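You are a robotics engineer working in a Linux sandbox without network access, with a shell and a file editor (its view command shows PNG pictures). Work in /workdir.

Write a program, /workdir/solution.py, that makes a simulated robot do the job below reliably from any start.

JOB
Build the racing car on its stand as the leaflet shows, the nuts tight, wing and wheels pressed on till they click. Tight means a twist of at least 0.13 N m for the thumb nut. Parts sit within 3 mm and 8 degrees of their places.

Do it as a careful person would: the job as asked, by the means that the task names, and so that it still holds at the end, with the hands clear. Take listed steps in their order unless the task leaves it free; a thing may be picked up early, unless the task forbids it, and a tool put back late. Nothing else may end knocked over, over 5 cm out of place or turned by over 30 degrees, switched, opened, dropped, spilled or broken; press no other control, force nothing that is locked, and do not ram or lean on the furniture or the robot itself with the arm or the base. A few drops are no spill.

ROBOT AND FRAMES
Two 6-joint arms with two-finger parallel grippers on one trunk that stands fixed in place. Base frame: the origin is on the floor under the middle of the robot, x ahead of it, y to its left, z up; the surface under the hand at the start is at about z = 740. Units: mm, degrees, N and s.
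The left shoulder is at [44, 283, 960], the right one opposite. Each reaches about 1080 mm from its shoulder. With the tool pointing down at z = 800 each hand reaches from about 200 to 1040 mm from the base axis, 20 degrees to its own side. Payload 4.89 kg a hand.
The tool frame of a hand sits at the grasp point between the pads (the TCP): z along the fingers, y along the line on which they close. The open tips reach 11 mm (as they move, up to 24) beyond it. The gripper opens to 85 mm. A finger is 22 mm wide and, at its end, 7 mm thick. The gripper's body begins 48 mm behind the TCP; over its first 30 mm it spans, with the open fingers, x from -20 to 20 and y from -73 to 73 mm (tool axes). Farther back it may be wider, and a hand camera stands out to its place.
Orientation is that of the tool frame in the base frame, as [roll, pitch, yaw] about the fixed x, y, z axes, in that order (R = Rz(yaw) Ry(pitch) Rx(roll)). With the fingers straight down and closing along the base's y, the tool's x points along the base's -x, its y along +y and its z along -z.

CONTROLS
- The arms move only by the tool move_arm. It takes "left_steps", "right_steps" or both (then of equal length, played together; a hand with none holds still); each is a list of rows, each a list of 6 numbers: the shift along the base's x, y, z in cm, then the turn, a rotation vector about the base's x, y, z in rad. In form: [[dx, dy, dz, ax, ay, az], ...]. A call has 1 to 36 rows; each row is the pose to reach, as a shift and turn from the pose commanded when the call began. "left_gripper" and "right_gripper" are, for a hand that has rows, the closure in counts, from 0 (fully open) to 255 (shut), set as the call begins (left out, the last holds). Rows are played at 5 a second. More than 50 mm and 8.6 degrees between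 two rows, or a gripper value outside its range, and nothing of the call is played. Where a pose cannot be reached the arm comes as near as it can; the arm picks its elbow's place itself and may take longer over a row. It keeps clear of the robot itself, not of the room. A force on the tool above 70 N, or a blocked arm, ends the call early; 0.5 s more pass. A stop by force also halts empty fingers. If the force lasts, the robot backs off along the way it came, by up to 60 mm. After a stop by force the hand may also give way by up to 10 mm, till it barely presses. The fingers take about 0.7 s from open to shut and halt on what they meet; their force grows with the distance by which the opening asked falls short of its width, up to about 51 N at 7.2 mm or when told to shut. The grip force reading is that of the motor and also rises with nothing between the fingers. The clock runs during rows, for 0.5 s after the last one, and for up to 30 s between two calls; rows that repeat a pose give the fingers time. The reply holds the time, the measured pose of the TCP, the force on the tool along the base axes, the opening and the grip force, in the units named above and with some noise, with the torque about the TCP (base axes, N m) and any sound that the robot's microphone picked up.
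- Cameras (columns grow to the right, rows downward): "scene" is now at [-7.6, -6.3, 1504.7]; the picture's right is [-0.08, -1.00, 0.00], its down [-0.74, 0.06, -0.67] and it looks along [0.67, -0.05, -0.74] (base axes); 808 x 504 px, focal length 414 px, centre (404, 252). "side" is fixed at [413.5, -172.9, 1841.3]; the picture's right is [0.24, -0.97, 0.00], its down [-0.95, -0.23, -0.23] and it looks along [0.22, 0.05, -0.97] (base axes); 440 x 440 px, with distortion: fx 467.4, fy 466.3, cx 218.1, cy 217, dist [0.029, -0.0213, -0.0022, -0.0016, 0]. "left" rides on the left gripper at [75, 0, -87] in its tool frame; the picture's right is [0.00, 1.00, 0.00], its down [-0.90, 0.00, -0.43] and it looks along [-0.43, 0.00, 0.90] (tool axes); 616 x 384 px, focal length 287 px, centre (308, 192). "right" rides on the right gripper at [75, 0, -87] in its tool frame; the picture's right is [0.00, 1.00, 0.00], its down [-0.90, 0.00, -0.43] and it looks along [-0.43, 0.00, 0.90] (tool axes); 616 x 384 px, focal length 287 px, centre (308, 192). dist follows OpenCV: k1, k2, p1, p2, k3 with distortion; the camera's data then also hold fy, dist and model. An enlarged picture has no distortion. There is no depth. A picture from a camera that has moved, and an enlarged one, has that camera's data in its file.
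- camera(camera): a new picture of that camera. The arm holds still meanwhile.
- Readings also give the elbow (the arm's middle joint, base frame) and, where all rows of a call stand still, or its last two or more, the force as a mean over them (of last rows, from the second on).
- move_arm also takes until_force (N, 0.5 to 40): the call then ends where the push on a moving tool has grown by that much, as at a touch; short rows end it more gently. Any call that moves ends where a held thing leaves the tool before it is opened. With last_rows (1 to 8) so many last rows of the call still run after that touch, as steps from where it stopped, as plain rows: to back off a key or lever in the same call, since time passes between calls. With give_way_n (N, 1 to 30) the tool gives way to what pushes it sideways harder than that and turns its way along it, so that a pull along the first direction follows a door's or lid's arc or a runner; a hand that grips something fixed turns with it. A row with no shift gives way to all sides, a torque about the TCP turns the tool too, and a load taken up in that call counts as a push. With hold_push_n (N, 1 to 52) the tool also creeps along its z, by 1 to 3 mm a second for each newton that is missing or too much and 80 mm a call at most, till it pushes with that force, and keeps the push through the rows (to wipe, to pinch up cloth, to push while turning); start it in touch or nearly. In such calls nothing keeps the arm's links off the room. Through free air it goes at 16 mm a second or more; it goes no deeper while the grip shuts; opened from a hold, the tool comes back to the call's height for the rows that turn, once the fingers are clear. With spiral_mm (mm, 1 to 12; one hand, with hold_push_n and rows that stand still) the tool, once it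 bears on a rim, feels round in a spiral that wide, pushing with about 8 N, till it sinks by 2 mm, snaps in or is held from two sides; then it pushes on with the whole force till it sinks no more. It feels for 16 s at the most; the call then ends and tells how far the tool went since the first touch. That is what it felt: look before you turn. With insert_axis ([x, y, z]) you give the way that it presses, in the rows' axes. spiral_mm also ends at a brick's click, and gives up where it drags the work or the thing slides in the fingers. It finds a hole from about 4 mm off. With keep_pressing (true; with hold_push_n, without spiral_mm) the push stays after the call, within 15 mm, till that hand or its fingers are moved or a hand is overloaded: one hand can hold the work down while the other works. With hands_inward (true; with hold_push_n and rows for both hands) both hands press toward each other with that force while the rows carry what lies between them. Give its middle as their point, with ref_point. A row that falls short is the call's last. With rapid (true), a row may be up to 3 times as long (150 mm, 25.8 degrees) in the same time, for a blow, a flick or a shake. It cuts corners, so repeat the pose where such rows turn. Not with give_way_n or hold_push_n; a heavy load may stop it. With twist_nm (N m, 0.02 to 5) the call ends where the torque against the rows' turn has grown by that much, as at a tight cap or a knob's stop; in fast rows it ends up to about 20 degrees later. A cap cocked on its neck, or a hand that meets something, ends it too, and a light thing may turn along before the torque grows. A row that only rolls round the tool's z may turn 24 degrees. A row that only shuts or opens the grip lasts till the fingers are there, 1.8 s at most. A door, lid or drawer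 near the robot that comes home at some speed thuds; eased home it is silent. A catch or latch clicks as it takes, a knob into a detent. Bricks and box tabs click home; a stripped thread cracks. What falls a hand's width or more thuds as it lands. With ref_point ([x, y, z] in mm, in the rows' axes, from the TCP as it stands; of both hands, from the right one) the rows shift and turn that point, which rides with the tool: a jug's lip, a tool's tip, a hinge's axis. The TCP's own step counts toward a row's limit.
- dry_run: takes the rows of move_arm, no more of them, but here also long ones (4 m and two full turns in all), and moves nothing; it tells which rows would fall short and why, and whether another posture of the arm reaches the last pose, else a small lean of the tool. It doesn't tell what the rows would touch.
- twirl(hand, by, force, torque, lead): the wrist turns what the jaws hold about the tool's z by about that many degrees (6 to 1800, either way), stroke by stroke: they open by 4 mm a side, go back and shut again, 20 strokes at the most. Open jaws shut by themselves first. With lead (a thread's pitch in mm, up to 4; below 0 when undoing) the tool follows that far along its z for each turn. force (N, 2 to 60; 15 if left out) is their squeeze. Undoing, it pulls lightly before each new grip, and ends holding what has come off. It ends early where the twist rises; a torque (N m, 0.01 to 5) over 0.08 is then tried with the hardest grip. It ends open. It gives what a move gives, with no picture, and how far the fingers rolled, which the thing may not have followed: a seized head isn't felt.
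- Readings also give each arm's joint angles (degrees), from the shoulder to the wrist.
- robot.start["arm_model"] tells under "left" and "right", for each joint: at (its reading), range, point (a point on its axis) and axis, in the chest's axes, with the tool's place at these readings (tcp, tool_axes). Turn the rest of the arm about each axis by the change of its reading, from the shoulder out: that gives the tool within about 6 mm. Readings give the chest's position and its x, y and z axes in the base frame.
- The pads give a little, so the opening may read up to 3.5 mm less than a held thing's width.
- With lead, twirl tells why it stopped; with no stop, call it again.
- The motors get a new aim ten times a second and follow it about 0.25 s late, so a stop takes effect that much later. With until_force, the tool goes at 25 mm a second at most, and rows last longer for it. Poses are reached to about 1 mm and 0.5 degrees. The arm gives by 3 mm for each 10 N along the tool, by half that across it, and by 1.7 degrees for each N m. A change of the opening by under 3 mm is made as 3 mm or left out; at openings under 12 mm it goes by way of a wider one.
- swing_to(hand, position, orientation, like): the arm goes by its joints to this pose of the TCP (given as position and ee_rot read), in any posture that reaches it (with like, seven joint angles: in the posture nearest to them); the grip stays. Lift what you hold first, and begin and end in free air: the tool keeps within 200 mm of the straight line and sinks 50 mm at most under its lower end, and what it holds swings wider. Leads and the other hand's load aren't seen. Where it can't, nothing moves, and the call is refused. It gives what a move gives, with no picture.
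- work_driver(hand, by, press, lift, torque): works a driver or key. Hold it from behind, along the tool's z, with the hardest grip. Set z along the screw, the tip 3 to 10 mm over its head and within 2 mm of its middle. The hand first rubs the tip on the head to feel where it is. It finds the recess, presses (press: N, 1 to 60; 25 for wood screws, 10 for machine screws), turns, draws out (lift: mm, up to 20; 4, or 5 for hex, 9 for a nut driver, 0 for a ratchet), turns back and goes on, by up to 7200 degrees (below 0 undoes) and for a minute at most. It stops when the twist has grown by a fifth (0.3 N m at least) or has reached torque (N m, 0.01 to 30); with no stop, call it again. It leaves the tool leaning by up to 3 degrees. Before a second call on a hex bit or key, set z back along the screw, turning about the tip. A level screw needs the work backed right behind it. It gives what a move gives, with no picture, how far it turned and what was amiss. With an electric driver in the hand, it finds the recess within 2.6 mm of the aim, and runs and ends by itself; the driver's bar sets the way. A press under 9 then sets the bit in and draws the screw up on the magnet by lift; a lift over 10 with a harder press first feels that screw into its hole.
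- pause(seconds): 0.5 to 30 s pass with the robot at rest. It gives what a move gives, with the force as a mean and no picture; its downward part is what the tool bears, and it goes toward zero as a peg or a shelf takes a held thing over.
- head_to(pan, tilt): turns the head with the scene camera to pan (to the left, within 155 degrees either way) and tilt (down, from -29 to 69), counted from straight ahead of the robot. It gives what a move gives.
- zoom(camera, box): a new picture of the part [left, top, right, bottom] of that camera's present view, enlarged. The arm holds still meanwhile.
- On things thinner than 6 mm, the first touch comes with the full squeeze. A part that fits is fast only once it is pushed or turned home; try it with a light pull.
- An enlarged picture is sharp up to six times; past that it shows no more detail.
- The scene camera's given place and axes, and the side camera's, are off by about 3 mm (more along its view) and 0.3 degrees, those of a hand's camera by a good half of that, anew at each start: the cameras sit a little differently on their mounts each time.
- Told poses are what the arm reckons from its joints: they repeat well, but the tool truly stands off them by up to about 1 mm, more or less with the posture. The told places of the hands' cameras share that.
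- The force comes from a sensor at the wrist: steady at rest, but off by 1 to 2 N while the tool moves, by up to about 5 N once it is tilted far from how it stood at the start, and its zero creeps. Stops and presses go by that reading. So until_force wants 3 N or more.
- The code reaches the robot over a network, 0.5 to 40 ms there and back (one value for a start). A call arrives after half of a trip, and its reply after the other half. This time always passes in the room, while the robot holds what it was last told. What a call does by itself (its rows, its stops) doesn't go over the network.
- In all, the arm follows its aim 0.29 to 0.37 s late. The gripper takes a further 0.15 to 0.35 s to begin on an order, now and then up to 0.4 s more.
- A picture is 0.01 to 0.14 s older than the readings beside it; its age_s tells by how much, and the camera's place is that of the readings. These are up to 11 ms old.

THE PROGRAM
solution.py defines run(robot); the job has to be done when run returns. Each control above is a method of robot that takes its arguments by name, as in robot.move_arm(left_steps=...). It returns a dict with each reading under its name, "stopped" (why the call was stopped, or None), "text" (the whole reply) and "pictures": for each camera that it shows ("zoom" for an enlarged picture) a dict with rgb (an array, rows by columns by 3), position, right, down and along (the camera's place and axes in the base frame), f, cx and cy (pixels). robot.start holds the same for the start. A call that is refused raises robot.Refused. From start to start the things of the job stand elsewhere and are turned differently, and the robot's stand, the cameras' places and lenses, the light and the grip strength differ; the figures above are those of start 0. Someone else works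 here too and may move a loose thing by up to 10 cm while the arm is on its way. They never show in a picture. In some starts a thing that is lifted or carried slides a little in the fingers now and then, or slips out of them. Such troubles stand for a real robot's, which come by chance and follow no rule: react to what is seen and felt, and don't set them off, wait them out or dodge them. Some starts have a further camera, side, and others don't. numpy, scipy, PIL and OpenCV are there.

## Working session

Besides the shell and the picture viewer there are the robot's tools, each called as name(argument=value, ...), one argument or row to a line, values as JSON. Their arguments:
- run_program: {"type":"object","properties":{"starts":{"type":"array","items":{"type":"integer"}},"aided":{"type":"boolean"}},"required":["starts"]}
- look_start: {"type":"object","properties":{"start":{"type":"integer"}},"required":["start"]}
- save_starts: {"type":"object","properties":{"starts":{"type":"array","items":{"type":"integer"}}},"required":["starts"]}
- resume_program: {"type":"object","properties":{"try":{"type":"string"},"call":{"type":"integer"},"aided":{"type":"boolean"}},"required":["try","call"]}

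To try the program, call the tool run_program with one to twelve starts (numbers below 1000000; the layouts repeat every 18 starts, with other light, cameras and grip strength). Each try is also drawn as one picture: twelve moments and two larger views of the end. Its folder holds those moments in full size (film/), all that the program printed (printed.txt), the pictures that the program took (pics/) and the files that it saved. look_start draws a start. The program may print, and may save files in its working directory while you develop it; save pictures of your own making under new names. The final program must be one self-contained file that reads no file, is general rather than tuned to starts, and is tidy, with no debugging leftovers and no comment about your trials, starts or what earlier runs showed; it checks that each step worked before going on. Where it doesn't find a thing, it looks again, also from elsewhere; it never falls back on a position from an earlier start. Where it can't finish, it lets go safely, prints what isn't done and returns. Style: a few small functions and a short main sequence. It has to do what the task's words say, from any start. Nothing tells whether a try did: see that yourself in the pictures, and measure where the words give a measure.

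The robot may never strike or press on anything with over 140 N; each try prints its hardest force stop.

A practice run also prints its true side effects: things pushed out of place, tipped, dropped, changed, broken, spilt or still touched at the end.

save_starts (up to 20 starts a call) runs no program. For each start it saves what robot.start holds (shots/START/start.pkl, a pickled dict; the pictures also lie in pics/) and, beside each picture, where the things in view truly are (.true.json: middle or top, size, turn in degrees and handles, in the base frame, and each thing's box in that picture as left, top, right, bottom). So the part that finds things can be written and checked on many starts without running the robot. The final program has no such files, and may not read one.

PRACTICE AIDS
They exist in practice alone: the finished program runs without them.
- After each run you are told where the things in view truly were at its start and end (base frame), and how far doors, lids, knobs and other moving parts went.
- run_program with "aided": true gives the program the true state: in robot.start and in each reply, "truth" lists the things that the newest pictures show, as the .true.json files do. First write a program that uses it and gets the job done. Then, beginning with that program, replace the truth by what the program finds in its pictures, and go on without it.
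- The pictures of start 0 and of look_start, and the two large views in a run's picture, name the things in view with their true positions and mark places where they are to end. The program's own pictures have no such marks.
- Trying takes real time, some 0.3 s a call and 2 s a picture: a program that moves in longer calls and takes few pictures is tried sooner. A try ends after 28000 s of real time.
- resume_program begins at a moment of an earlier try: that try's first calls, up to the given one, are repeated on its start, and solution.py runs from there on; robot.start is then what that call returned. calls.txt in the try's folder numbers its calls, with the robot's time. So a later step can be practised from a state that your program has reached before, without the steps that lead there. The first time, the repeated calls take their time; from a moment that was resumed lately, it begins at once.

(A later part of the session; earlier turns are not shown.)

```bash
cd /workdir; cat src/e_parts.py src/f_bench.py
```

```text
# ---------------------------------------------------------------- the parts and their places

ONE_WAY = [np.eye(4)]
TWO_WAYS = [np.eye(4), turn("z", 180)]
UP = np.array([0.0, 0.0, 1.0])


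SIDES, ENDS, BACK = (("x", 90), ("x", -90)), (("y", 90), ("y", -90)), (("x", 180),)


def any_way(axis):
    return [turn(axis, angle) for angle in range(0, 360, 15)]


@dataclass(eq=False)
class Kind:
    """A sort of part."""
    name: str
    model: Model
    colour: str             # the colour by which it is spotted
    twins: list             # turns that make no difference to it
    grips: list             # points to grip, each with the axis along which the fingers close and the width there
    tumbles: tuple          # turns from its usual way to lie to the other ones
    travel: float           # how far it slides into its place
    short: float = 0.0      # how much of that is left to do once it has been led in
    push: float = 3.0       # the force with which it is led in; more would tip the car or twist it in the fingers
    snaps: bool = False     # whether it is pressed home from there before it is let go
    inward: tuple = (0, 0, -1)
    plain: float = 0.5      # the score from which it counts as plainly seen
    count: int = 1
    holder: Model = None    # what it stands in until it is taken

    def on_table(self, turned):
        return shift(z=-apply(turned, self.model.corners)[:, 2].min()) @ turned

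    @cached_property
    def rests(self):
        """Its ways to lie, the usual one first, each as a pose over the table and the yaw after which it repeats."""
        poses = [shift(z=-(self.holder or self.model).low[2]), *(self.on_table(turn(*way)) for way in self.tumbles)]
        return [(pose, 360 // sum((pose @ twin)[2, :3] @ pose[2, :3] > 0.99 for twin in self.twins)) for pose in poses]

    def tumbled(self, pose):
        """By how many degrees a pose is off the usual way to lie."""
        return min(np.degrees(np.arccos(np.clip((pose @ twin)[2, 2], -1, 1))) for twin in self.twins)

    def leaning(self, rest):
        """Poses just over the table, level or on an edge, from which it falls into a rest."""
        yield shift(z=4) @ rest
        corners, middle = apply(rest, self.model.corners), apply(rest, self.model.middle)
        foot = corners[corners[:, 2] < 1] - middle
        for angle, yaw in product((30, 45, 60), range(0, 360, 90)):
            leant = turn("zy", (yaw, angle))
            if apply(leant, foot)[:, 0].max() > 0.2 * np.linalg.norm(apply(leant, foot)[:, ::2], axis=1).max():
                yield shift(z=4) @ self.on_table(leant @ rest)

    @cached_property
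    def holds(self):
        """The ways to hold it: the tool's pose in its frame, the width there, and how poor a hold that is."""
        holds = []
        for rank, (point, axis, width) in enumerate(self.grips):
            for lean, roll, aside, depth in product(range(0, 360, 15), (0, 180), (0, -7, 7), (9, 6, 3.5, 1, -1.5)):
                facing = turn("x", 90 * (axis == "z")) @ turn("zyz", (roll, 180 + lean, 90 * (axis == "x")))
                hold = shift(*point) @ facing @ shift(aside, 0, depth - tip(width))
                covers = depth + (6 - abs(aside) / 2) * abs(np.sin(np.radians(2 * lean))) >= 3.5
                if covers and not collide(self.model, np.eye(4), gripper(round(width + 4)), hold, 1.2):
                    holds.append((hold, width, 2 * (9 - depth) + 2 * abs(aside) + rank))
        return holds


@dataclass(eq=False)
class Thing:
    """A part with its pose. It is `sure` once a hand has seen it there from near by."""
    kind: Kind
    pose: np.ndarray
    sure: bool = False

    @property
    def middle(self):
        return apply(self.pose, self.kind.model.middle)

    @property
    def bottom(self):
        return apply(self.pose, self.kind.model.corners)[:, 2].min()

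    def holder(self):
        stands = self.kind.holder and abs(self.pose[2, 3] + self.kind.holder.low[2] - TABLE) < 2.5
        return [(self.kind.holder, self.pose)] if stands else []


chassis = Kind("chassis", CHASSIS, "dark", ONE_WAY, [((-12, -3.5, 48), "y", 20.1)], (("x", 0),), 3,
               plain=0.35, holder=STAND)
controller = Kind("controller", CONTROLLER, "red", TWO_WAYS,
                  [((0, 0, 13), "y", 25.8), ((0, 0, 13), "x", 29.9), ((0, 0, 11.4), "z", 22.7)],
                  (SIDES[0], ENDS[0], *BACK), 7, push=5.5)
receiver = Kind("receiver", RECEIVER, "yellow", ONE_WAY,
                [((0, 0, 12.5), "y", 21.7), ((0, 0, 12.5), "x", 29.7), ((0, 0, 9.3), "z", 18.6)],
                SIDES + ENDS + BACK, 7, push=5.5)
servo = Kind("servo", SERVO, "purple", ONE_WAY,
             [((0, 0, 19), "y", 15.8), ((0, 0, 16), "x", 33.9), ((0, 0, 8), "x", 33.9), ((13, 0, 13.75), "z", 27.5)],
             (*SIDES, ("y", 90), ("y", -79)), 7, push=5)
motor = Kind("motor", MOTOR, "green", TWO_WAYS,
             [((0, 0, 21.5), "y", 44), *[((0, y, 13), "x", 26.1) for y in (0, -8, 8)]], SIDES[:1], 11.5)
battery = Kind("battery", BATTERY, "blue", TWO_WAYS,
               [*[((x, 0, 15), "y", 33.8) for x in (0, -28, 28)], ((0, 10, 11), "z", 22)], (SIDES[0], ENDS[0], *BACK),
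               7, push=5.5)
strap = Kind("strap", STRAP, "orange", TWO_WAYS,
             [*[((x, 0, 11.5), "y", 11.6) for x in (0, -12, 12)], ((0, 0, 1.6), "y", 16), ((0, 3, 7.25), "z", 14.5)],
             (("x", 101), *BACK), 11, push=4.5)
nut = Kind("thumb nut", NUT, "yellow", any_way("z"), [((0, 0, z), "y", 18.9) for z in (7, 5)], (SIDES[0], *BACK), 8,
           short=3.7, push=4, count=2)
aerial = Kind("aerial", AERIAL, "pink", any_way("z"), [((0, 0, 104), "y", 4.4), ((0, 0, 27), "y", 9.8)],
              (("x", 91.5),), 16, plain=0.35, holder=BLOCK)
wing = Kind("wing", WING, "white", ONE_WAY,
            [((0, 0, 12.5), "y", 9.7), *[((5.3, y, 6), "x", 44.6) for y in (0, -30, 30)]],
            SIDES + ENDS[:1] + BACK, 10.2, short=2, snaps=True)
bumper = Kind("bumper", BUMPER, "grey", TWO_WAYS,
              [((0, 0, 13), "x", 20), *[((0, s * 38.5, 15), "x", 20) for s in BOTH], ((4, 0, 8.2), "z", 16.4)],
              ENDS[:1], 23, short=18)
wheel = Kind("wheel", WHEEL, "dark", any_way("y"), [((0, 0, 0), "x", 55.4)], (("x", 0), *SIDES), 15,
             short=4, push=5, snaps=True, inward=(0, 1, 0), count=4, holder=RACK)
# The easiest to tell come first, so that what they cover is not taken for one of the others.
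KINDS = (wheel, battery, strap, wing, servo, motor, controller, aerial, receiver, nut, bumper)

# The leaflet's steps, with the seats in the chassis's frame.
STEPS = [(controller, shift(28, -25, 43)), (receiver, shift(-12, -25, 43)), (servo, shift(-56, -25, 43)),
         (motor, shift(70, 0, 44.5)), (battery, shift(-14, 24, 43)), (strap, shift(-14, 24, 65)),
         *[(nut, shift(x, y, 68.2)) for x, y in STUDS],
         (aerial, shift(69, -37, 43)), (wing, shift(124, 0, 89.8)), (bumper, shift(-128, 0, 43)),
         *[(wheel, shift(x, s * 67.4, 56) @ turn("z", 90 + s * 90)) for x in (100, -100) for s in BOTH]]


# ---------------------------------------------------------------- the bench and the ways over it

class Bench:
    """All that is known of the work place."""

    def __init__(self, robot):
        self.robot, self.head = robot, Camera(robot, "scene")
        self.hands = Hand(robot, "left"), Hand(robot, "right")
        self.eye = None                     # the pose of the head's camera
        self.car = self.stand = None        # the chassis, and its pose when it is in its place
        self.fixtures = []                  # models and poses of what stays where it is
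        self.loose, self.refuted = [], []   # parts on the table; sightings that were wrong
        self.fitted = []                    # kinds and seats of the parts on the car
        self.handled = set()                # the kinds of which a part may have tumbled
        self.tried = []                     # kinds and hands of the attempts that have gone wrong
        self.blocked = []                   # poses of a tool that it could not get to

    def other(self, hand):
        return self.hands[hand is self.hands[0]]

    def place(self, kind, seat):
        return (self.stand if kind is chassis else self.car.pose) @ seat

    def leave(self, thing):
        """Notes that a thing has left a hand; it has to be looked at again before it is taken."""
        thing.sure = False
        if thing is not self.car:
            self.loose.append(thing)

    def misplaced(self, slack, angle):
        """Whether the car has slid along its stand by more than the slack, or has left its bed between the cheeks."""
        along, *across = (inverse(self.stand) @ self.car.pose)[:3, 3]
        return abs(along) > slack or np.linalg.norm(across) > 2 or apart(self.stand, self.car.pose)[1] > angle

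    def strapped(self):
        """Whether the car can be lifted by its strap."""
        return [kind for kind, _ in self.fitted].count(nut) == nut.count

    def occupied(self, seat):
        return any(apart(seat, taken)[0] < 1 for _, taken in self.fitted)

    def shapes(self, without=None):
        """The models and poses of everything but the hands, what they hold, and one thing."""
        held = [without, *(hand.load for hand in self.hands)]
        things = [thing for thing in (self.car, *self.loose) if thing and thing not in held]
        return (self.fixtures + [(thing.kind.model, thing.pose) for thing in things]
                + [shape for thing in self.loose for shape in thing.holder()]
                + [(kind.model, self.car.pose @ seat) for kind, seat in self.fitted])

    def blockers(self, without=None):
        """What may hide a thing from a camera."""
        shapes = [shape for shape in self.shapes(without) if shape[0] not in (RACK, BLOCK)]
        return shapes + [shape for hand in self.hands for shape in hand.shapes()]

    def obstacles(self, hand, without=None):
        """What a hand must keep clear of. The other hand counts if it is at work; otherwise it makes room."""
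        other = self.other(hand)
        busy = other.load or other.way_out is not None
        return self.shapes(without) + ([*other.shapes(), (BULK, other.pose)] if busy else [])

    def missing(self, kind):
        known = [thing.kind for thing in (*self.loose, *(hand.load for hand in self.hands)) if thing]
        return kind.count - (known + [fitted for fitted, _ in self.fitted]).count(kind)


def free(hand, tool, opening, obstacles, margin, carried=None):
    """Whether a hand can be at a pose; `carried` is the model of its load and the tool's pose in that model's frame."""
    joints = posture(hand.sign, tool)
    moving = [(gripper(round(opening)), tool), (BULK, tool)]
    if joints is None or joints[0][:, 2].min() < TABLE + 75:
        return False
    if min(apply(pose, model.corners)[:, 2].min() for model, pose in moving) < TABLE + 1.2:
        return False
    if carried:
        moving.append((carried[0], tool @ inverse(carried[1])))
    for model, pose in obstacles:
        if any(collide(*shape, model, pose, margin) for shape in moving):
            return False
        if model.reach > 55 and model.distance(apply(inverse(pose), joints[0])).min() < 62:
            return False
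    return True


def free_line(hand, start, goal, opening, obstacles, margin, carried=None):
    poses = straight(hand.sign, start, goal, 10 + 2 * margin)
    return poses is not None and all(free(hand, pose, opening, obstacles, margin, carried) for pose in poses)


def strain(hand, tool):
    """How awkward a pose is for an arm; upright, near and with the wrist in mid range is easiest."""
    joints = posture(hand.sign, tool) if tool[2, 2] < -0.45 else None
    if joints is None:
        return np.inf
    stretch = np.linalg.norm(joints[0][2] - (60, 420 * hand.sign, 960))
    return np.degrees(np.arccos(min(-tool[2, 2], 1))) + 0.03 * abs(joints[1]) + 0.03 * stretch


def route(bench, hand, goal, opening):
    """Poses that lead up, across and down to the goal, clear of everything."""
    carried = (hand.load.kind.model, hand.hold) if hand.load else None
    obstacles, width = bench.obstacles(hand), hand.opening if hand.load else opening

    def raised(tool, height):
        shapes = [(gripper(0), tool), (BULK, tool), *([(carried[0], tool @ inverse(carried[1]))] if carried else [])]
        return shift(z=max(0, TABLE + height - min(apply(pose, model.corners)[:, 2].min() for model, pose in shapes))) @ tool

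    beside = [shift(x, y * hand.sign) @ goal for x, y in ((-20, 150), (-20, -150), (-200, 0))]
    detours = [], *([pose] for pose in beside), [shift(520, 150 * hand.sign, TABLE + 330) @ DOWN]
    for detour, height in product(detours, (70, 105, 140, 180, 230, 300)):
        corners = [hand.aim, *(raised(pose, height) for pose in (hand.aim, *detour, goal)), goal]
        legs = list(zip(corners, corners[1:], [1, *[12] * (len(detour) + 1), 1]))
        legs = [leg for leg in legs if max(apart(*leg[:2])) > 0.01]
        if all(free_line(hand, start, end, width, obstacles, margin, carried) for start, end, margin in legs):
            return [pose for start, end, _ in legs for pose in straight(hand.sign, start, end, 45) + [end]] or [goal]
    raise Trouble(f"the {hand.side} arm finds no free way")


def park(bench, hand):
    """Takes an idle hand out of the other's way and out of the head's view."""
    home = shift(400, 520 * hand.sign, TABLE + 360) @ DOWN
    if not hand.load and hand.way_out is None and apart(hand.aim, home)[0] > 20:
        hand.follow(route(bench, hand, home, hand.opening))


def travel(bench, hand, goal, opening=None):
    park(bench, bench.other(hand))
    hand.draw_back()
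    hand.follow(route(bench, hand, goal, max(hand.opening, opening or 0)), opening)


@dataclass
class Grasp:
    """A way to take a thing and to put it down again."""
    hand: Hand
    hold: np.ndarray        # the tool's pose in the thing's frame
    width: float
    tool: np.ndarray        # the tool's pose as it grips
    way_out: np.ndarray     # its pose before and after that
    goal: np.ndarray        # the thing's pose at the end


def way_out(hand, tool, opening, obstacles, carried=None):
    """A free pose that lies a straight move away from a pose among things, or None."""
    level = unit(tool[:3, 2] * (-1, -1, 0))
    for way in (UP, -tool[:3, 2], level + 0.12 * UP)[:1 if tool[2, 2] < -0.99 else 3]:
        goal = shift(*55 * way) @ tool
        if free_line(hand, tool, goal, opening, obstacles, 1.5, carried):
            return goal
    return None


def outward(kind, pose, distance):
    """The pose of a part that stands this far out of its place."""
    return pose @ shift(*-distance * np.array(kind.inward))


def arrival(hand, kind, hold, width, goal, obstacles, seated):
    """The goal, turned as suits the arm, if a part so held can be brought there and let go; otherwise None."""
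    for pose in sorted((goal @ twin for twin in kind.twins), key=lambda pose: strain(hand, pose @ hold)):
        end, hover = pose @ hold, shift(z=30) @ pose @ hold
        if strain(hand, end) == np.inf or seated and kind is nut and np.abs(hold[:2, 2:]).max() > 0.01:
            break
        if seated:
            end = outward(kind, pose, 0 if kind.snaps else kind.short) @ hold
            hover = outward(kind, pose, kind.travel + 12) @ hold
        if (free(hand, end, width + 4, obstacles, 1.5) and way_out(hand, end, width + 4, obstacles) is not None
                and free_line(hand, hover, shift(z=30) @ hover, width, obstacles, 1.5, (kind.model, hold))):
            return pose
    return None


def plan_grasp(bench, thing, goals, hands, seated=False):
    """The easiest grasp with which a thing gets to the first of the goals that can be had, or None."""
    kind, options = thing.kind, []
    for hand, (index, (hold, _, poorness)), twin in product(hands, enumerate(kind.holds), kind.twins):
        tool = thing.pose @ twin @ hold
        failures = bench.tried.count((kind, hand)) + 3 * sum(
            np.linalg.norm(tool - other) < 5 and abs(tool[:3, 1] @ other[:3, 1]) > 0.9 for other in bench.blocked)
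        options.append((poorness + strain(hand, tool) + 25 * failures, hand, index, tool))
    options = sorted((option for option in options if option[0] < np.inf), key=lambda option: option[0])
    obstacles = {hand: bench.obstacles(hand, thing) for hand in hands}
    # A thing lifts freely off what it stands in or leans against.
    untouched = {hand: [shape for shape in obstacles[hand] if not collide(kind.model, thing.pose, *shape, 2)]
                 for hand in hands}

    @cache
    def exit_pose(rank):
        _, hand, index, tool = options[rank]
        hold, width, _ = kind.holds[index]
        if free(hand, tool, width + 8, obstacles[hand], 2) and free(hand, tool, width, [], 0):
            return way_out(hand, tool, width + 8, untouched[hand], (kind.model, hold))
        return None

    for wish in goals:
        best, least, endings = None, np.inf, {}
        for rank, (cost, hand, index, tool) in enumerate(options):
            hold, width, _ = kind.holds[index]
            if cost + 20 >= least or not seated and exit_pose(rank) is None:
                continue
            if (hand, index) not in endings:
                endings[hand, index] = arrival(hand, kind, hold, width, wish, obstacles[hand], seated)
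            goal = endings[hand, index]
            if goal is not None and cost + strain(hand, goal @ hold) < least and exit_pose(rank) is not None:
                best, least = Grasp(hand, hold, width, tool, exit_pose(rank), goal), cost + strain(hand, goal @ hold)
        if best:
            return best
    return None


def viewpoint(bench, thing, earlier=()):
    """The hand and the pose of its tool from which a thing shows best, well to the side of the earlier views."""
    model, options = thing.kind.model, []
    points, shapes = apply(thing.pose, model.points[::len(model.points) // 40 + 1]), bench.shapes(thing)
    hands = [hand for hand in bench.hands if not hand.load and hand.way_out is None]
    for yaw, lean in product(range(0, 360, 30), (10, -5, -20, -35)):
        tool = turn("yz", (lean, yaw)) @ DOWN
        eye = thing.middle - (tool @ CAMERA)[:3, 2] * (190 + model.reach)
        tool = shift(*eye - (tool @ CAMERA)[:3, 3]) @ tool
        hidden = np.any([shape.hides(apply(inverse(pose), eye), apply(inverse(pose), points)) for shape, pose in shapes
                         if shape not in (RACK, BLOCK)], axis=0)
        # Only a slanting look at one of a wheel's faces tells which way round it stands.
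        edge_on = max(0, 0.45 - abs((tool @ CAMERA)[:3, 2] @ thing.pose[:3, 1])) if thing.kind is wheel else 0
        same = any(view.pose[:3, 2] @ (tool @ CAMERA)[:3, 2] > 0.85 for view in earlier)
        cost = 150 * (hidden.mean() + edge_on + same)
        options += [(cost + strain(hand, tool) + 0.05 * apart(hand.aim, tool)[1] + 0.02 * apart(hand.aim, tool)[0],
                     hand, tool) for hand in hands]
    for cost, hand, tool in sorted(options, key=lambda option: option[0]):
        if cost < np.inf and free_line(hand, shift(z=40) @ tool, tool, WIDEST, bench.obstacles(hand), 12):
            with suppress(Trouble):
                route(bench, hand, tool, WIDEST)
                return hand, tool
    raise Trouble(f"no hand can get a look at the {thing.kind.name}")
```

```bash
cd /workdir; cat src/g_finding.py; cat dev/wrap.py
```

```text
# ---------------------------------------------------------------- finding things

def find_car(bench):
    """Finds the chassis with the head's camera, sets both hands' cameras up over it and measures it."""
    for hand in bench.hands:
        park(bench, hand)
    told = bench.head.first
    bench.eye = shift(*told["position"])
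    bench.eye[:3, :3] = Rotation.from_matrix(np.c_[told["right"], told["down"], told["along"]]).as_matrix()
    scene = bench.head.snap(bench.eye)
    rests = [(np.eye(4), 360)]
    sightings = [recognise([scene], CHASSIS, "dark", (x, y, TABLE), rests, 50)
                 for x, y, _ in colour_spots(scene, "dark", 50, 90, 10)]
    for _, seed in ranked(sightings)[:3]:
        poses = [pose for hand in bench.hands if (pose := meet_car(bench, hand, seed)) is not None]
        if len(poses) == 2:
            break
    else:
        raise Trouble("the chassis was not found")
    bench.stand, bench.car = poses[1], Thing(chassis, poses[1], True)
    seen = measure([scene], CHASSIS, bench.stand, (5, 5, 0, 0, 0, 0.3))[0]
    bench.eye = scene.pose = bench.stand @ inverse(seen) @ bench.eye
    leaflet = likeness(scene.behind([(CHASSIS, bench.stand)]), LEAFLET, "white", [bench.stand], 150)[0][1]
    leaflet = bench.stand @ shift(y=(inverse(bench.stand) @ leaflet)[1, 3])
    bench.fixtures = [(STAND, bench.stand), (LEAFLET, measure([scene], LEAFLET, leaflet, (0, 15, 0, 0, 0, 0))[0])]


def meet_car(bench, hand, seed):
    """The pose of the chassis as a hand sees it near the seed, or None."""
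    travel(bench, hand, shift(*seed[:2, 3] - (20, 0), TABLE + 220) @ DOWN, WIDEST)
    view, = hand.look(None)
    hand.calibrate()
    view, = hand.look(None)
    view = view.behind(hand.shapes())
    score, pose = recognise([view], CHASSIS, "dark", seed[:3, 3], [(np.eye(4), 360)], 50)
    pose = measure([view], CHASSIS, pose, (2, 2, 1, 0, 0, 1))[0]
    return pose if score > 0.45 else None


def head_views(bench):
    """Enlarged views from the head of all the table round the stand."""
    for hand in bench.hands:
        park(bench, hand)
    tiles = [[(x + dx, y + dy, 20) for dx in (-190, 190) for dy in (-250, 250)]
             for x in (-160, 140) for y in (-190, 190)]
    return [bench.head.snap(bench.eye, apply(bench.stand, tile)) for tile in tiles]


def clashes(bench, thing, pose, depth):
    """Whether a thing at this pose would lie deeper than this inside something else."""
    return any(collide(thing.kind.model, pose, model, where, -6 if model in (STAND, LEAFLET, CHASSIS) else -depth)
               or model.reach < 80 and apart(pose, where)[0] < 8
               for model, where in bench.shapes(thing) if model not in (RACK, BLOCK))


def needed(bench, thing):
    """The score from which a sighting counts; what lies far out may well belong to other work."""
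    return thing.kind.plain + max(0, np.abs(thing.middle - bench.stand[:3, 3]).max() - 370) / 600


def spot(bench, views, kind, rests):
    """Adds the best sightings of a kind to the loose things, as far as some are missing."""
    sightings, blockers = [], bench.blockers()
    height, size = apply(rests[0][0], kind.model.middle)[2], int(np.clip(kind.model.reach, 24, 45))
    for view in (view.behind(blockers) for view in views):
        sightings += [recognise([view], kind.model, kind.colour, (x, y, TABLE), rests, 0.5 * kind.model.reach + 6)
                      for x, y, _ in colour_spots(view, kind.colour, height, size, kind.count + 4)]
    for score, pose in ranked(sightings):
        thing = Thing(kind, pose)
        wrong = any(other.kind is kind and np.linalg.norm(other.middle - thing.middle) < 20 for other in bench.refuted)
        if score > 0.8 * needed(bench, thing) and bench.missing(kind) and not (wrong or clashes(bench, thing, pose, 2)):
            bench.loose.append(thing)


def look_at(bench, thing, earlier=()):
    """A close view of a thing from the best side that has not been tried."""
    hand, tool = viewpoint(bench, thing, earlier)
    travel(bench, hand, tool, WIDEST)
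    view, = hand.look(around(thing.middle, 1.3 * thing.kind.model.reach + 30))
    return view.behind(bench.blockers(thing))


def confirm(bench, thing):
    """Has a hand measure a loose thing, and forgets it if it is not there.

    A thing that may have tumbled, or that is hard to make out, is looked at from more than one side.
    """
    kind, handled = thing.kind, thing.kind in bench.handled
    looks, rests = (kind.model, kind.colour), kind.rests if handled else kind.rests[:1]
    views, matches = [look_at(bench, thing)] if handled else [], []
    slack, least = 110 if kind is chassis else 25 + 0.3 * kind.model.reach, needed(bench, thing)
    while len(views) < 3 and (not matches or 0.2 < matches[0][0] < least + 0.1):
        views.insert(0, look_at(bench, thing, views))
        latest = views[:1 + handled]
        matches = ranked([*matches, recognise(latest, *looks, (*thing.middle[:2], TABLE), rests, slack),
                          verdict(latest, *looks, thing.pose)])
    if handled and kind is not chassis and matches[0][0] < least + 0.1:
        score, pose = recognise_askew(views[:2], *looks, thing.pose, slack)
        if not clashes(bench, thing, pose, 5) and Thing(kind, pose).bottom > TABLE - 3:
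            matches = ranked([*matches, (score - 0.05, pose)])
    if matches[0][0] > least:
        thing.pose, thing.sure = matches[0][1], True
    elif thing is bench.car:
        raise Trouble("the chassis cannot be found")
    else:
        bench.loose.remove(thing)
        bench.refuted.append(thing)


def inspect(bench):
    """Has a hand look at each thing whose pose is in doubt."""
    while doubtful := [thing for thing in (bench.car, *bench.loose) if not thing.sure]:
        confirm(bench, max(doubtful, key=lambda thing: (thing.kind is aerial, -thing.middle[1])))


def take_stock(bench, views):
    """Looks for all that is missing in these views; returns whether everything is accounted for."""
    for tumbled in (False, True):
        for _ in range(3):
            for kind in KINDS:
                if bench.missing(kind) and (kind in bench.handled or not tumbled):
                    spot(bench, views, kind, kind.rests[1:] if tumbled else kind.rests[:1])
            refuted = len(bench.refuted)
            inspect(bench)
            if len(bench.refuted) == refuted:
                break
    return not any(map(bench.missing, KINDS))


def sweep(bench):
    """Whole views from the hands, one after the other, that take in the table round the stand."""
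    for (x, y, yaw), side in product(((-30, 170, -90), (-260, 80, 0), (60, 300, 0), (-200, 300, 0)), BOTH):
        hand = bench.hands[side < 0]
        tool = shift(*bench.stand[:2, 3] + (x, y * side), TABLE + 200) @ turn("z", yaw * side) @ DOWN
        if not hand.load and free(hand, tool, WIDEST, bench.obstacles(hand), 15):
            travel(bench, hand, tool, WIDEST)
            yield hand.look(None)


def survey(bench, most=None):
    """Looks from one place after another until everything is accounted for; returns whether it is."""
    bench.refuted.clear()
    return any(take_stock(bench, views) for views in chain([head_views(bench)], islice(sweep(bench), most)))


def search_car(bench, kind):
    """Looks from two sides for a part that may have fallen on the car."""
    views = []
    while len(views) < 2 and bench.missing(kind):
        views.append(look_at(bench, bench.car, views))
        alike = [shape for shape in views[-1].blockers if any(solid.colour == kind.colour for solid in shape[0].solids)]
        for point in colour_spots(views[-1].behind(alike), kind.colour, 60, 30, 6):
            if bench.missing(kind) and (np.abs(apply(inverse(bench.car.pose), point)[:2]) < (160, 80)).all():
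                bench.loose.append(Thing(kind, shift(*point - kind.model.middle)))
                inspect(bench)


def search(bench, kind):
    """The loose things of a kind; any that is missing is looked for in all ways to lie, on the table and the car."""
    inspect(bench)
    for _ in range(2):
        if bench.missing(kind):
            bench.handled.add(kind)
            survey(bench, 0)
            search_car(bench, kind)
        if bench.missing(kind):
            survey(bench)
        if things := [thing for thing in bench.loose if thing.kind is kind]:
            return things
    raise Hopeless(f"the {kind.name} cannot be found")


def sight_load(hand, views):
    """Measures how the hand holds its load: much as it was taken, unless a slide along the fingers fits better."""
    views, pivot = [view.behind(hand.shapes()) for view in views], hand.pose @ shift(z=tip(hand.width) - 5)
    model, known, slack = hand.load.kind.model, hand.carried().pose, (0.4, 0.4, 1, 0.3, 2, 0.3)
    pose, share = measure(views, model, known, (0.8, 0.4, 0.3, 0.3, 1, 0.3), pivot)
    for slide, spread, doubt in ((2.5, slack, 0.003), (5, slack, 0.03), (-2.5, slack, 0.03),
                                 (0, (4, 0.5, 4, 0.5, 6, 0.5), 0.1)):
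        slid, better = measure(views, model, shift(*slide * pivot[:3, 2]) @ known, spread, pivot)
        if better > share + doubt and apart(inverse(slid) @ pivot, inverse(pose) @ pivot)[0] > 1.6:
            pose, share = slid, better
    hand.hold = inverse(pose) @ hand.pose
    return share


def sight_car(bench, hand, *frames):
    """Measures the chassis anew, and the hand's load; returns the views."""
    views = [view.behind(bench.blockers()) for view in hand.look(*frames)]
    if hand.load is not bench.car:
        # The car slides easily along its stand.
        fits = [measure(views, CHASSIS, bench.car.pose @ shift(x), (2, 1, 0.7, 0.1, 0.1, 0.8)) for x in range(-10, 11, 5)]
        pose, share = max(fits, key=lambda fit: fit[1])
        tilted, better = measure(views, CHASSIS, pose, (1, 1, 1.5, 2, 2, 0.7))
        if better > share + 0.02 and apart(tilted, pose)[1] > 0.9:
            pose, share = tilted, better
        if share < 0.25:
            raise Trouble("the car is not where it should be")
        bench.car.pose = pose
    if hand.load:
        sight_load(hand, views)
    return views


def free_spots(bench, kind, ways, most):
    """Poses in which a thing can be left on bare table: so many for each of these ways to lie, the handiest first."""
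    view = bench.head.snap(bench.eye).behind(bench.blockers())
    wood = view.from_above(coloured(view.rgb, "wood"), TABLE_GRID) > 0.5
    # The table's front face looks like more table top.
    wood = cv2.medianBlur(np.uint8(wood & np.roll(wood, 12, axis=1)), 5)
    room = 3 * cv2.distanceTransform(wood, cv2.DIST_L2, 5)
    shapes, margin = bench.shapes() + [(CHASSIS, bench.stand)], 20 if kind is chassis else 32
    places = sorted(product(range(-380, 40, 20), range(-320, 321, 20)), key=lambda p: np.hypot(p[0] + 150, 0.8 * p[1]))

    def roomy(pose):
        cells = np.int32((apply(pose, kind.model.points)[:, :2] - TABLE_GRID[0, 0, :2]) / 3)
        cells = np.clip(cells, 0, np.array(room.shape[::-1]) - 1)
        return (room[cells[:, 1], cells[:, 0]].min() > margin - 8
                and not any(collide(kind.model, pose, *shape, margin) for shape in shapes))

    for way in ways:
        poses = (shift(*bench.stand[:2, 3] + place, TABLE) @ turn("z", yaw) @ way
                 for place, yaw in product(places, (0, 90, -90, 180, 45, -45, 135, -135)))
        yield from islice(filter(roomy, poses), most)


# ================================================================ practice-only logging
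import pickle as _pk, time as _tm, traceback as _tb, os as _os, sys as _sys
np.set_printoptions(suppress=True, linewidth=200, precision=2)
_TN = {'finned controller': controller, 'small receiver': receiver, 'steering servo': servo, 'car motor': motor, 'car battery': battery, 'battery strap': strap,
       'thumb nut': nut, 'aerial tube': aerial, 'rear wing': wing, 'front bumper': bumper, 'racing wheel': wheel, 'car chassis': chassis}
class _Spy:
    def __init__(s, robot, replay=()):
        s._on = 0; s.r, s.log, s.replay, s.t, s.truth, s.Refused = robot, [], list(replay), 0, None, robot.Refused
        s.start = s.replay.pop(0)[2] if s.replay else robot.start
        s.log.append(('start', {}, s._pack(s.start)))
        if replay: s.start = s._unpack(s.start)
    def _pack(s, r):
        r = dict(r); r['pictures'] = {k: dict(p, rgb=p['rgb'] if isinstance(p['rgb'], bytes) else cv2.imencode('.png', p['rgb'], [16, 1])[1].tobytes()) for k, p in (r.get('pictures') or {}).items()}
        return r
    def _unpack(s, r):
        return dict(r, pictures={k: dict(p, rgb=cv2.imdecode(np.frombuffer(p['rgb'], np.uint8), 1)) for k, p in r['pictures'].items()})
    def __getattr__(s, name):
        def call(**a):
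            if len(s.log) > 1700: raise SystemExit('call cap')
            if s.replay:
                n, a0, r = s.replay.pop(0)
                if n != name: raise SystemExit(f'replay diverged at call {len(s.log)}: {n} vs {name}')
                s.log.append((n, a0, r)); r = s._unpack(r)
            else:
                r = getattr(s.r, name)(**a); s.log.append((name, a, s._pack(r if name in ('camera', 'zoom') else dict(r, pictures={}))))
            s.t = r.get('t', s.t)
            if name in ('camera', 'zoom'): s.truth = r.get('truth')
            _T = {t['name']: t['centre'] for t in r.get('truth') or []}
            if 'front bumper' in _T and 'car chassis' in _T and getattr(s, '_on', 0) == 1 and _T['front bumper'][2] - _T['car chassis'][2] > -17.5 and abs(_T['front bumper'][1] - _T['car chassis'][1]) > 3.5:
                s._on = 2; _p('JUMP', _T['front bumper'], _T['car chassis'])
            odd = [l for l in r['text'].split('\n') if l and not l.startswith(('left', 'right', 'chest', 'head', 't:'))] if name not in ('camera', 'zoom') else []
            odd = [l[:110] for l in odd if 'changed by as much' not in l and not l.startswith('strokes')]
            if odd: _p('   !', name, odd)
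            return r
        return call
_S = None
_out = None
def _p(*a): print(f'[{len(_S.log) - 1} {_S.t:.0f}s]', *a, flush=True, file=_out)
def _six(T): return np.r_[T[:3, 3], np.degrees(Rotation.from_matrix(T[:3, :3]).as_rotvec())]
def _xyh(T): return np.r_[T[:3, 3], heading(T)].round(1)
def _true(kind, point):
    c = [t for t in _S.truth or [] if _TN.get(t['name']) is kind]
    if not c: return ''
    t = min(c, key=lambda t: np.linalg.norm(t['centre'] - point)); return f"true-est {(t['centre'] - point).round(1)} yaw {t.get('yaw')} tilt {t.get('tilt')}"
def _hook(name, after=None, before=None):
    f = globals()[name]
    def g(*a, **k):
        t0 = _tm.process_time(); b = before(*a, **k) if before else None
        r = f(*a, **k)
        if after: after(r, b, _tm.process_time() - t0, *a, **k)
        return r
    globals()[name] = g
_last = {}
def _keep(n): return lambda r, *a, **k: _last.__setitem__(n, r)
_hook('recognise_askew', lambda r, b, t, *a: _p('  askew', f'{r[0]:.2f}', _six(r[1]).round(1), f'{t:.0f}s'))
_hook('unseated', lambda r, b, t, bench: _p('UNSEATED', [k.name for k, _ in r]))
_hook('verdict', _keep('verdict')); _hook('ranked', _keep('ranked')); _hook('measure', lambda r, b, t, views, model, *a: model is CHASSIS and _last.__setitem__('carshare', r[1]))
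_lean = lambda T: round(np.degrees(np.arccos(min(1, -T[2, 2]))))
_hook('find_car', lambda r, b, t, bench: _p('car', _xyh(bench.stand), 'leaflet y', (inverse(bench.stand) @ bench.fixtures[1][1])[1, 3].round(), [_six(inverse(CAMERA) @ h.mount) for h in bench.hands]))
_hook('spot', lambda r, b, t, bench, views, kind, rests: _p('spot', kind.name, [_xyh(x.pose).round().tolist() for x in bench.loose[b:]], f'{t:.1f}s'), lambda bench, *a: len(bench.loose))
_hook('confirm', lambda r, b, t, bench, thing: _p('confirm', thing.kind.name, round(thing.kind.tumbled(thing.pose)), thing.sure, f"{_last['ranked'][0][0]:.2f} v{sum(n == 'zoom' for n, _, _ in _S.log[b[1]:])}", _xyh(thing.pose), 'moved', np.round(apart(b[0], thing.pose), 1), _true(thing.kind, thing.middle)), lambda bench, thing: (thing.pose, len(_S.log)))
_hook('lies_as_known', lambda r, b, t, bench, hand, thing: _p('last look', thing.kind.name, r, f"{_last['verdict'][0]:.2f}", np.round(apart(b, _last['verdict'][1]), 1), _true(thing.kind, thing.middle)), lambda bench, hand, thing: _last.__setitem__('verdict', (-1, thing.pose)) or thing.pose)
_hook('plan_grasp', lambda r, b, t, bench, thing, goals, hands, seated=False: _p('plan', thing.kind.name, 'seat' if seated else 'aside', r and (r.hand.side, _lean(r.tool), _lean(r.goal @ r.hold), apply(r.hold, (0, 0, tip(r.width))).round(1), _xyh(r.goal).round()), f'{t:.1f}s'))
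_hook('pick', lambda r, b, t, bench, thing, grasp: _p('picked', thing.kind.name, grasp.hand.opening))
_hook('sight_load', lambda r, b, t, hand, views: _p('  hold', f'{r:.2f}', _six(inverse(shift(z=tip(hand.width) - 5)) @ inverse(hand.hold) @ b @ shift(z=tip(hand.width) - 5))), lambda hand, views: hand.hold)
_hook('sight_car', lambda r, b, t, bench, hand, *f: _p('  car', hand.side, _six(inverse(bench.stand) @ bench.car.pose), f"{_last.get('carshare', 0):.2f}"))
_hook('sits', lambda r, b, t, bench, kind, seat, hand=None: _p('SEAT', kind.name, r, len(_S.log) - b, f"{_last['verdict'][0]:.2f}", _six(inverse(bench.car.pose @ seat) @ _last['verdict'][1]).round(1), _true(kind, apply(bench.car.pose @ seat, kind.model.middle))), lambda *a: len(_S.log))
_hook('off_seat', lambda r, b, t, *a: _sys._getframe(2).f_code.co_name == 'insert' and r[0] < a[1].load.kind.travel + 1.6 and _p('  left', round(r[0], 2), r[1]))
def _bump(r, b, t, bench, hand, *f):
    if any(k is bumper for k, _ in bench.fitted):
        _S._on = _S._on or 1; seat = bench.car.pose @ shift(-128, 0, 43)
        vs = [v.behind(s for s in v.blockers if s[0] is not BUMPER) for v in r]; n = sum(len(v.visible(BUMPER, seat)) for v in vs)
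        if n > 150:
            p, share = measure(vs, BUMPER, seat, (1, 1, .3, .1, .1, 1.5)); _p('  bump', n, f'{share:.2f}', _six(inverse(seat) @ p)[[0, 1, 5]])
_hook('sight_car', _bump)
_feel = Hand.feel
def _feel2(h, goal, force, step):
    r = _feel(h, goal, force, step)
    if _sys._getframe(1).f_code.co_name != 'insert' and (r or step < 2): _p('  feel', r, 'goal-pose', gap(h.pose, goal)[0], 'F', h.force)
    return r
Hand.feel = _feel2
_play = play
def play(robot, paths, *a, **k):
    r = _play(robot, paths, *a, **k)
    if len(paths) > 1 and _sys._getframe(2).f_locals.get('force', 0) in (5, 15, 30, 45, 57) or 'snap' in r['text'] and len(paths) > 1: _p('  sq', *[f'{h.side[0]} {h.pose[:3, 3]} F{h.force - h.idle_force}' for h in paths])
    return r
_print = print
def print(*a, **k):
    if 'file' not in k and str(a[0]).startswith(('Setback', 'Stopped')):
        _p('TROUBLE', a[0], [f.name for f in _tb.extract_tb(_sys.exc_info()[2]) if f.name != 'g'][1:])
    _print(*a, **k)

def _names(): return {id(v): k for k, v in globals().items() if isinstance(v, (Model, Kind)) and not k.startswith('_')}
def _dump(b):
    n = _names(); cam = lambda c: (dict(c.first, rgb=np.zeros_like(c.first['rgb'])), c.gains)
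    return dict(eye=b.eye, car=b.car.pose, stand=b.stand, fixtures=[(n[id(m)], p) for m, p in b.fixtures], loose=[(n[id(t.kind)], t.pose, t.sure) for t in b.loose],
                fitted=[(n[id(k)], s) for k, s in b.fitted], head=cam(b.head), hands=[(h.mount, h.aim, h.pose, h.opening, cam(h.camera)) for h in b.hands])
def _load(b, d):
    g = globals()
    b.eye, b.car, b.stand = d['eye'], Thing(chassis, d['car'], True), d['stand']
    b.fixtures = [(g[m], p) for m, p in d['fixtures']]; b.loose = [Thing(g[k], p, s) for k, p, s in d['loose']]; b.fitted = [(g[k], s) for k, s in d['fitted']]
    b.head.first, b.head.gains = d['head']
    for h, (h.mount, h.aim, h.pose, h.opening, (h.camera.first, h.camera.gains)) in zip(b.hands, d['hands']): pass
_states = {}
def _save(r, b, t, bench, *a):
    _states[len(_S.log) - 1] = _dump(bench); _p('STATE', len(bench.fitted))
_hook('fit', _save); _hook('seat_chassis', _save)
_run = run
REPLAY = None
STATE = None
def run(robot):
    global _S, _out, find_car, clear_stand, seat_chassis, STEPS
    if not type(robot).__name__ == 'Off': _out = open('log.txt', 'w')
    _S = _Spy(robot, _pk.load(open(REPLAY[0], 'rb'))[:REPLAY[1] + 1] if REPLAY else ())
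    if STATE:
        state = _pk.load(open(f'/workdir/runs/{STATE[0]}/states.pkl', 'rb'))[STATE[1]]
        if not REPLAY:
            whole = _pk.load(open(f'/workdir/runs/{STATE[0]}/log.pkl', 'rb'))
            _S.start = _S._unpack(whole[0][2]); _S.log = whole[:1] + [(n, a, dict(r, pictures={})) for n, a, r in whole[1:STATE[1] + 1]]
        else:
            _S.log += [(n, a, r) for n, a, r in _S.replay[:STATE[1]]]; _S.replay = _S.replay[STATE[1]:]
        _states[STATE[1]] = state
        find_car, clear_stand, seat_chassis, STEPS = lambda bench: _load(bench, state), lambda bench: None, lambda bench: None, STEPS[len(state['fitted']):]
    t0 = _tm.time()
    try: _run(_S)
    except SystemExit as e: _p("exit", e)
    except BaseException: _p(_tb.format_exc()); print(_tb.format_exc()[-300:])
    finally:
        _p('END real', round(_tm.time() - t0), 'cpu', round(_tm.process_time()))
        if not type(robot).__name__ == 'Off': _pk.dump(_S.log, open('log.pkl', 'wb')); _pk.dump(_states, open('states.pkl', 'wb'))
```

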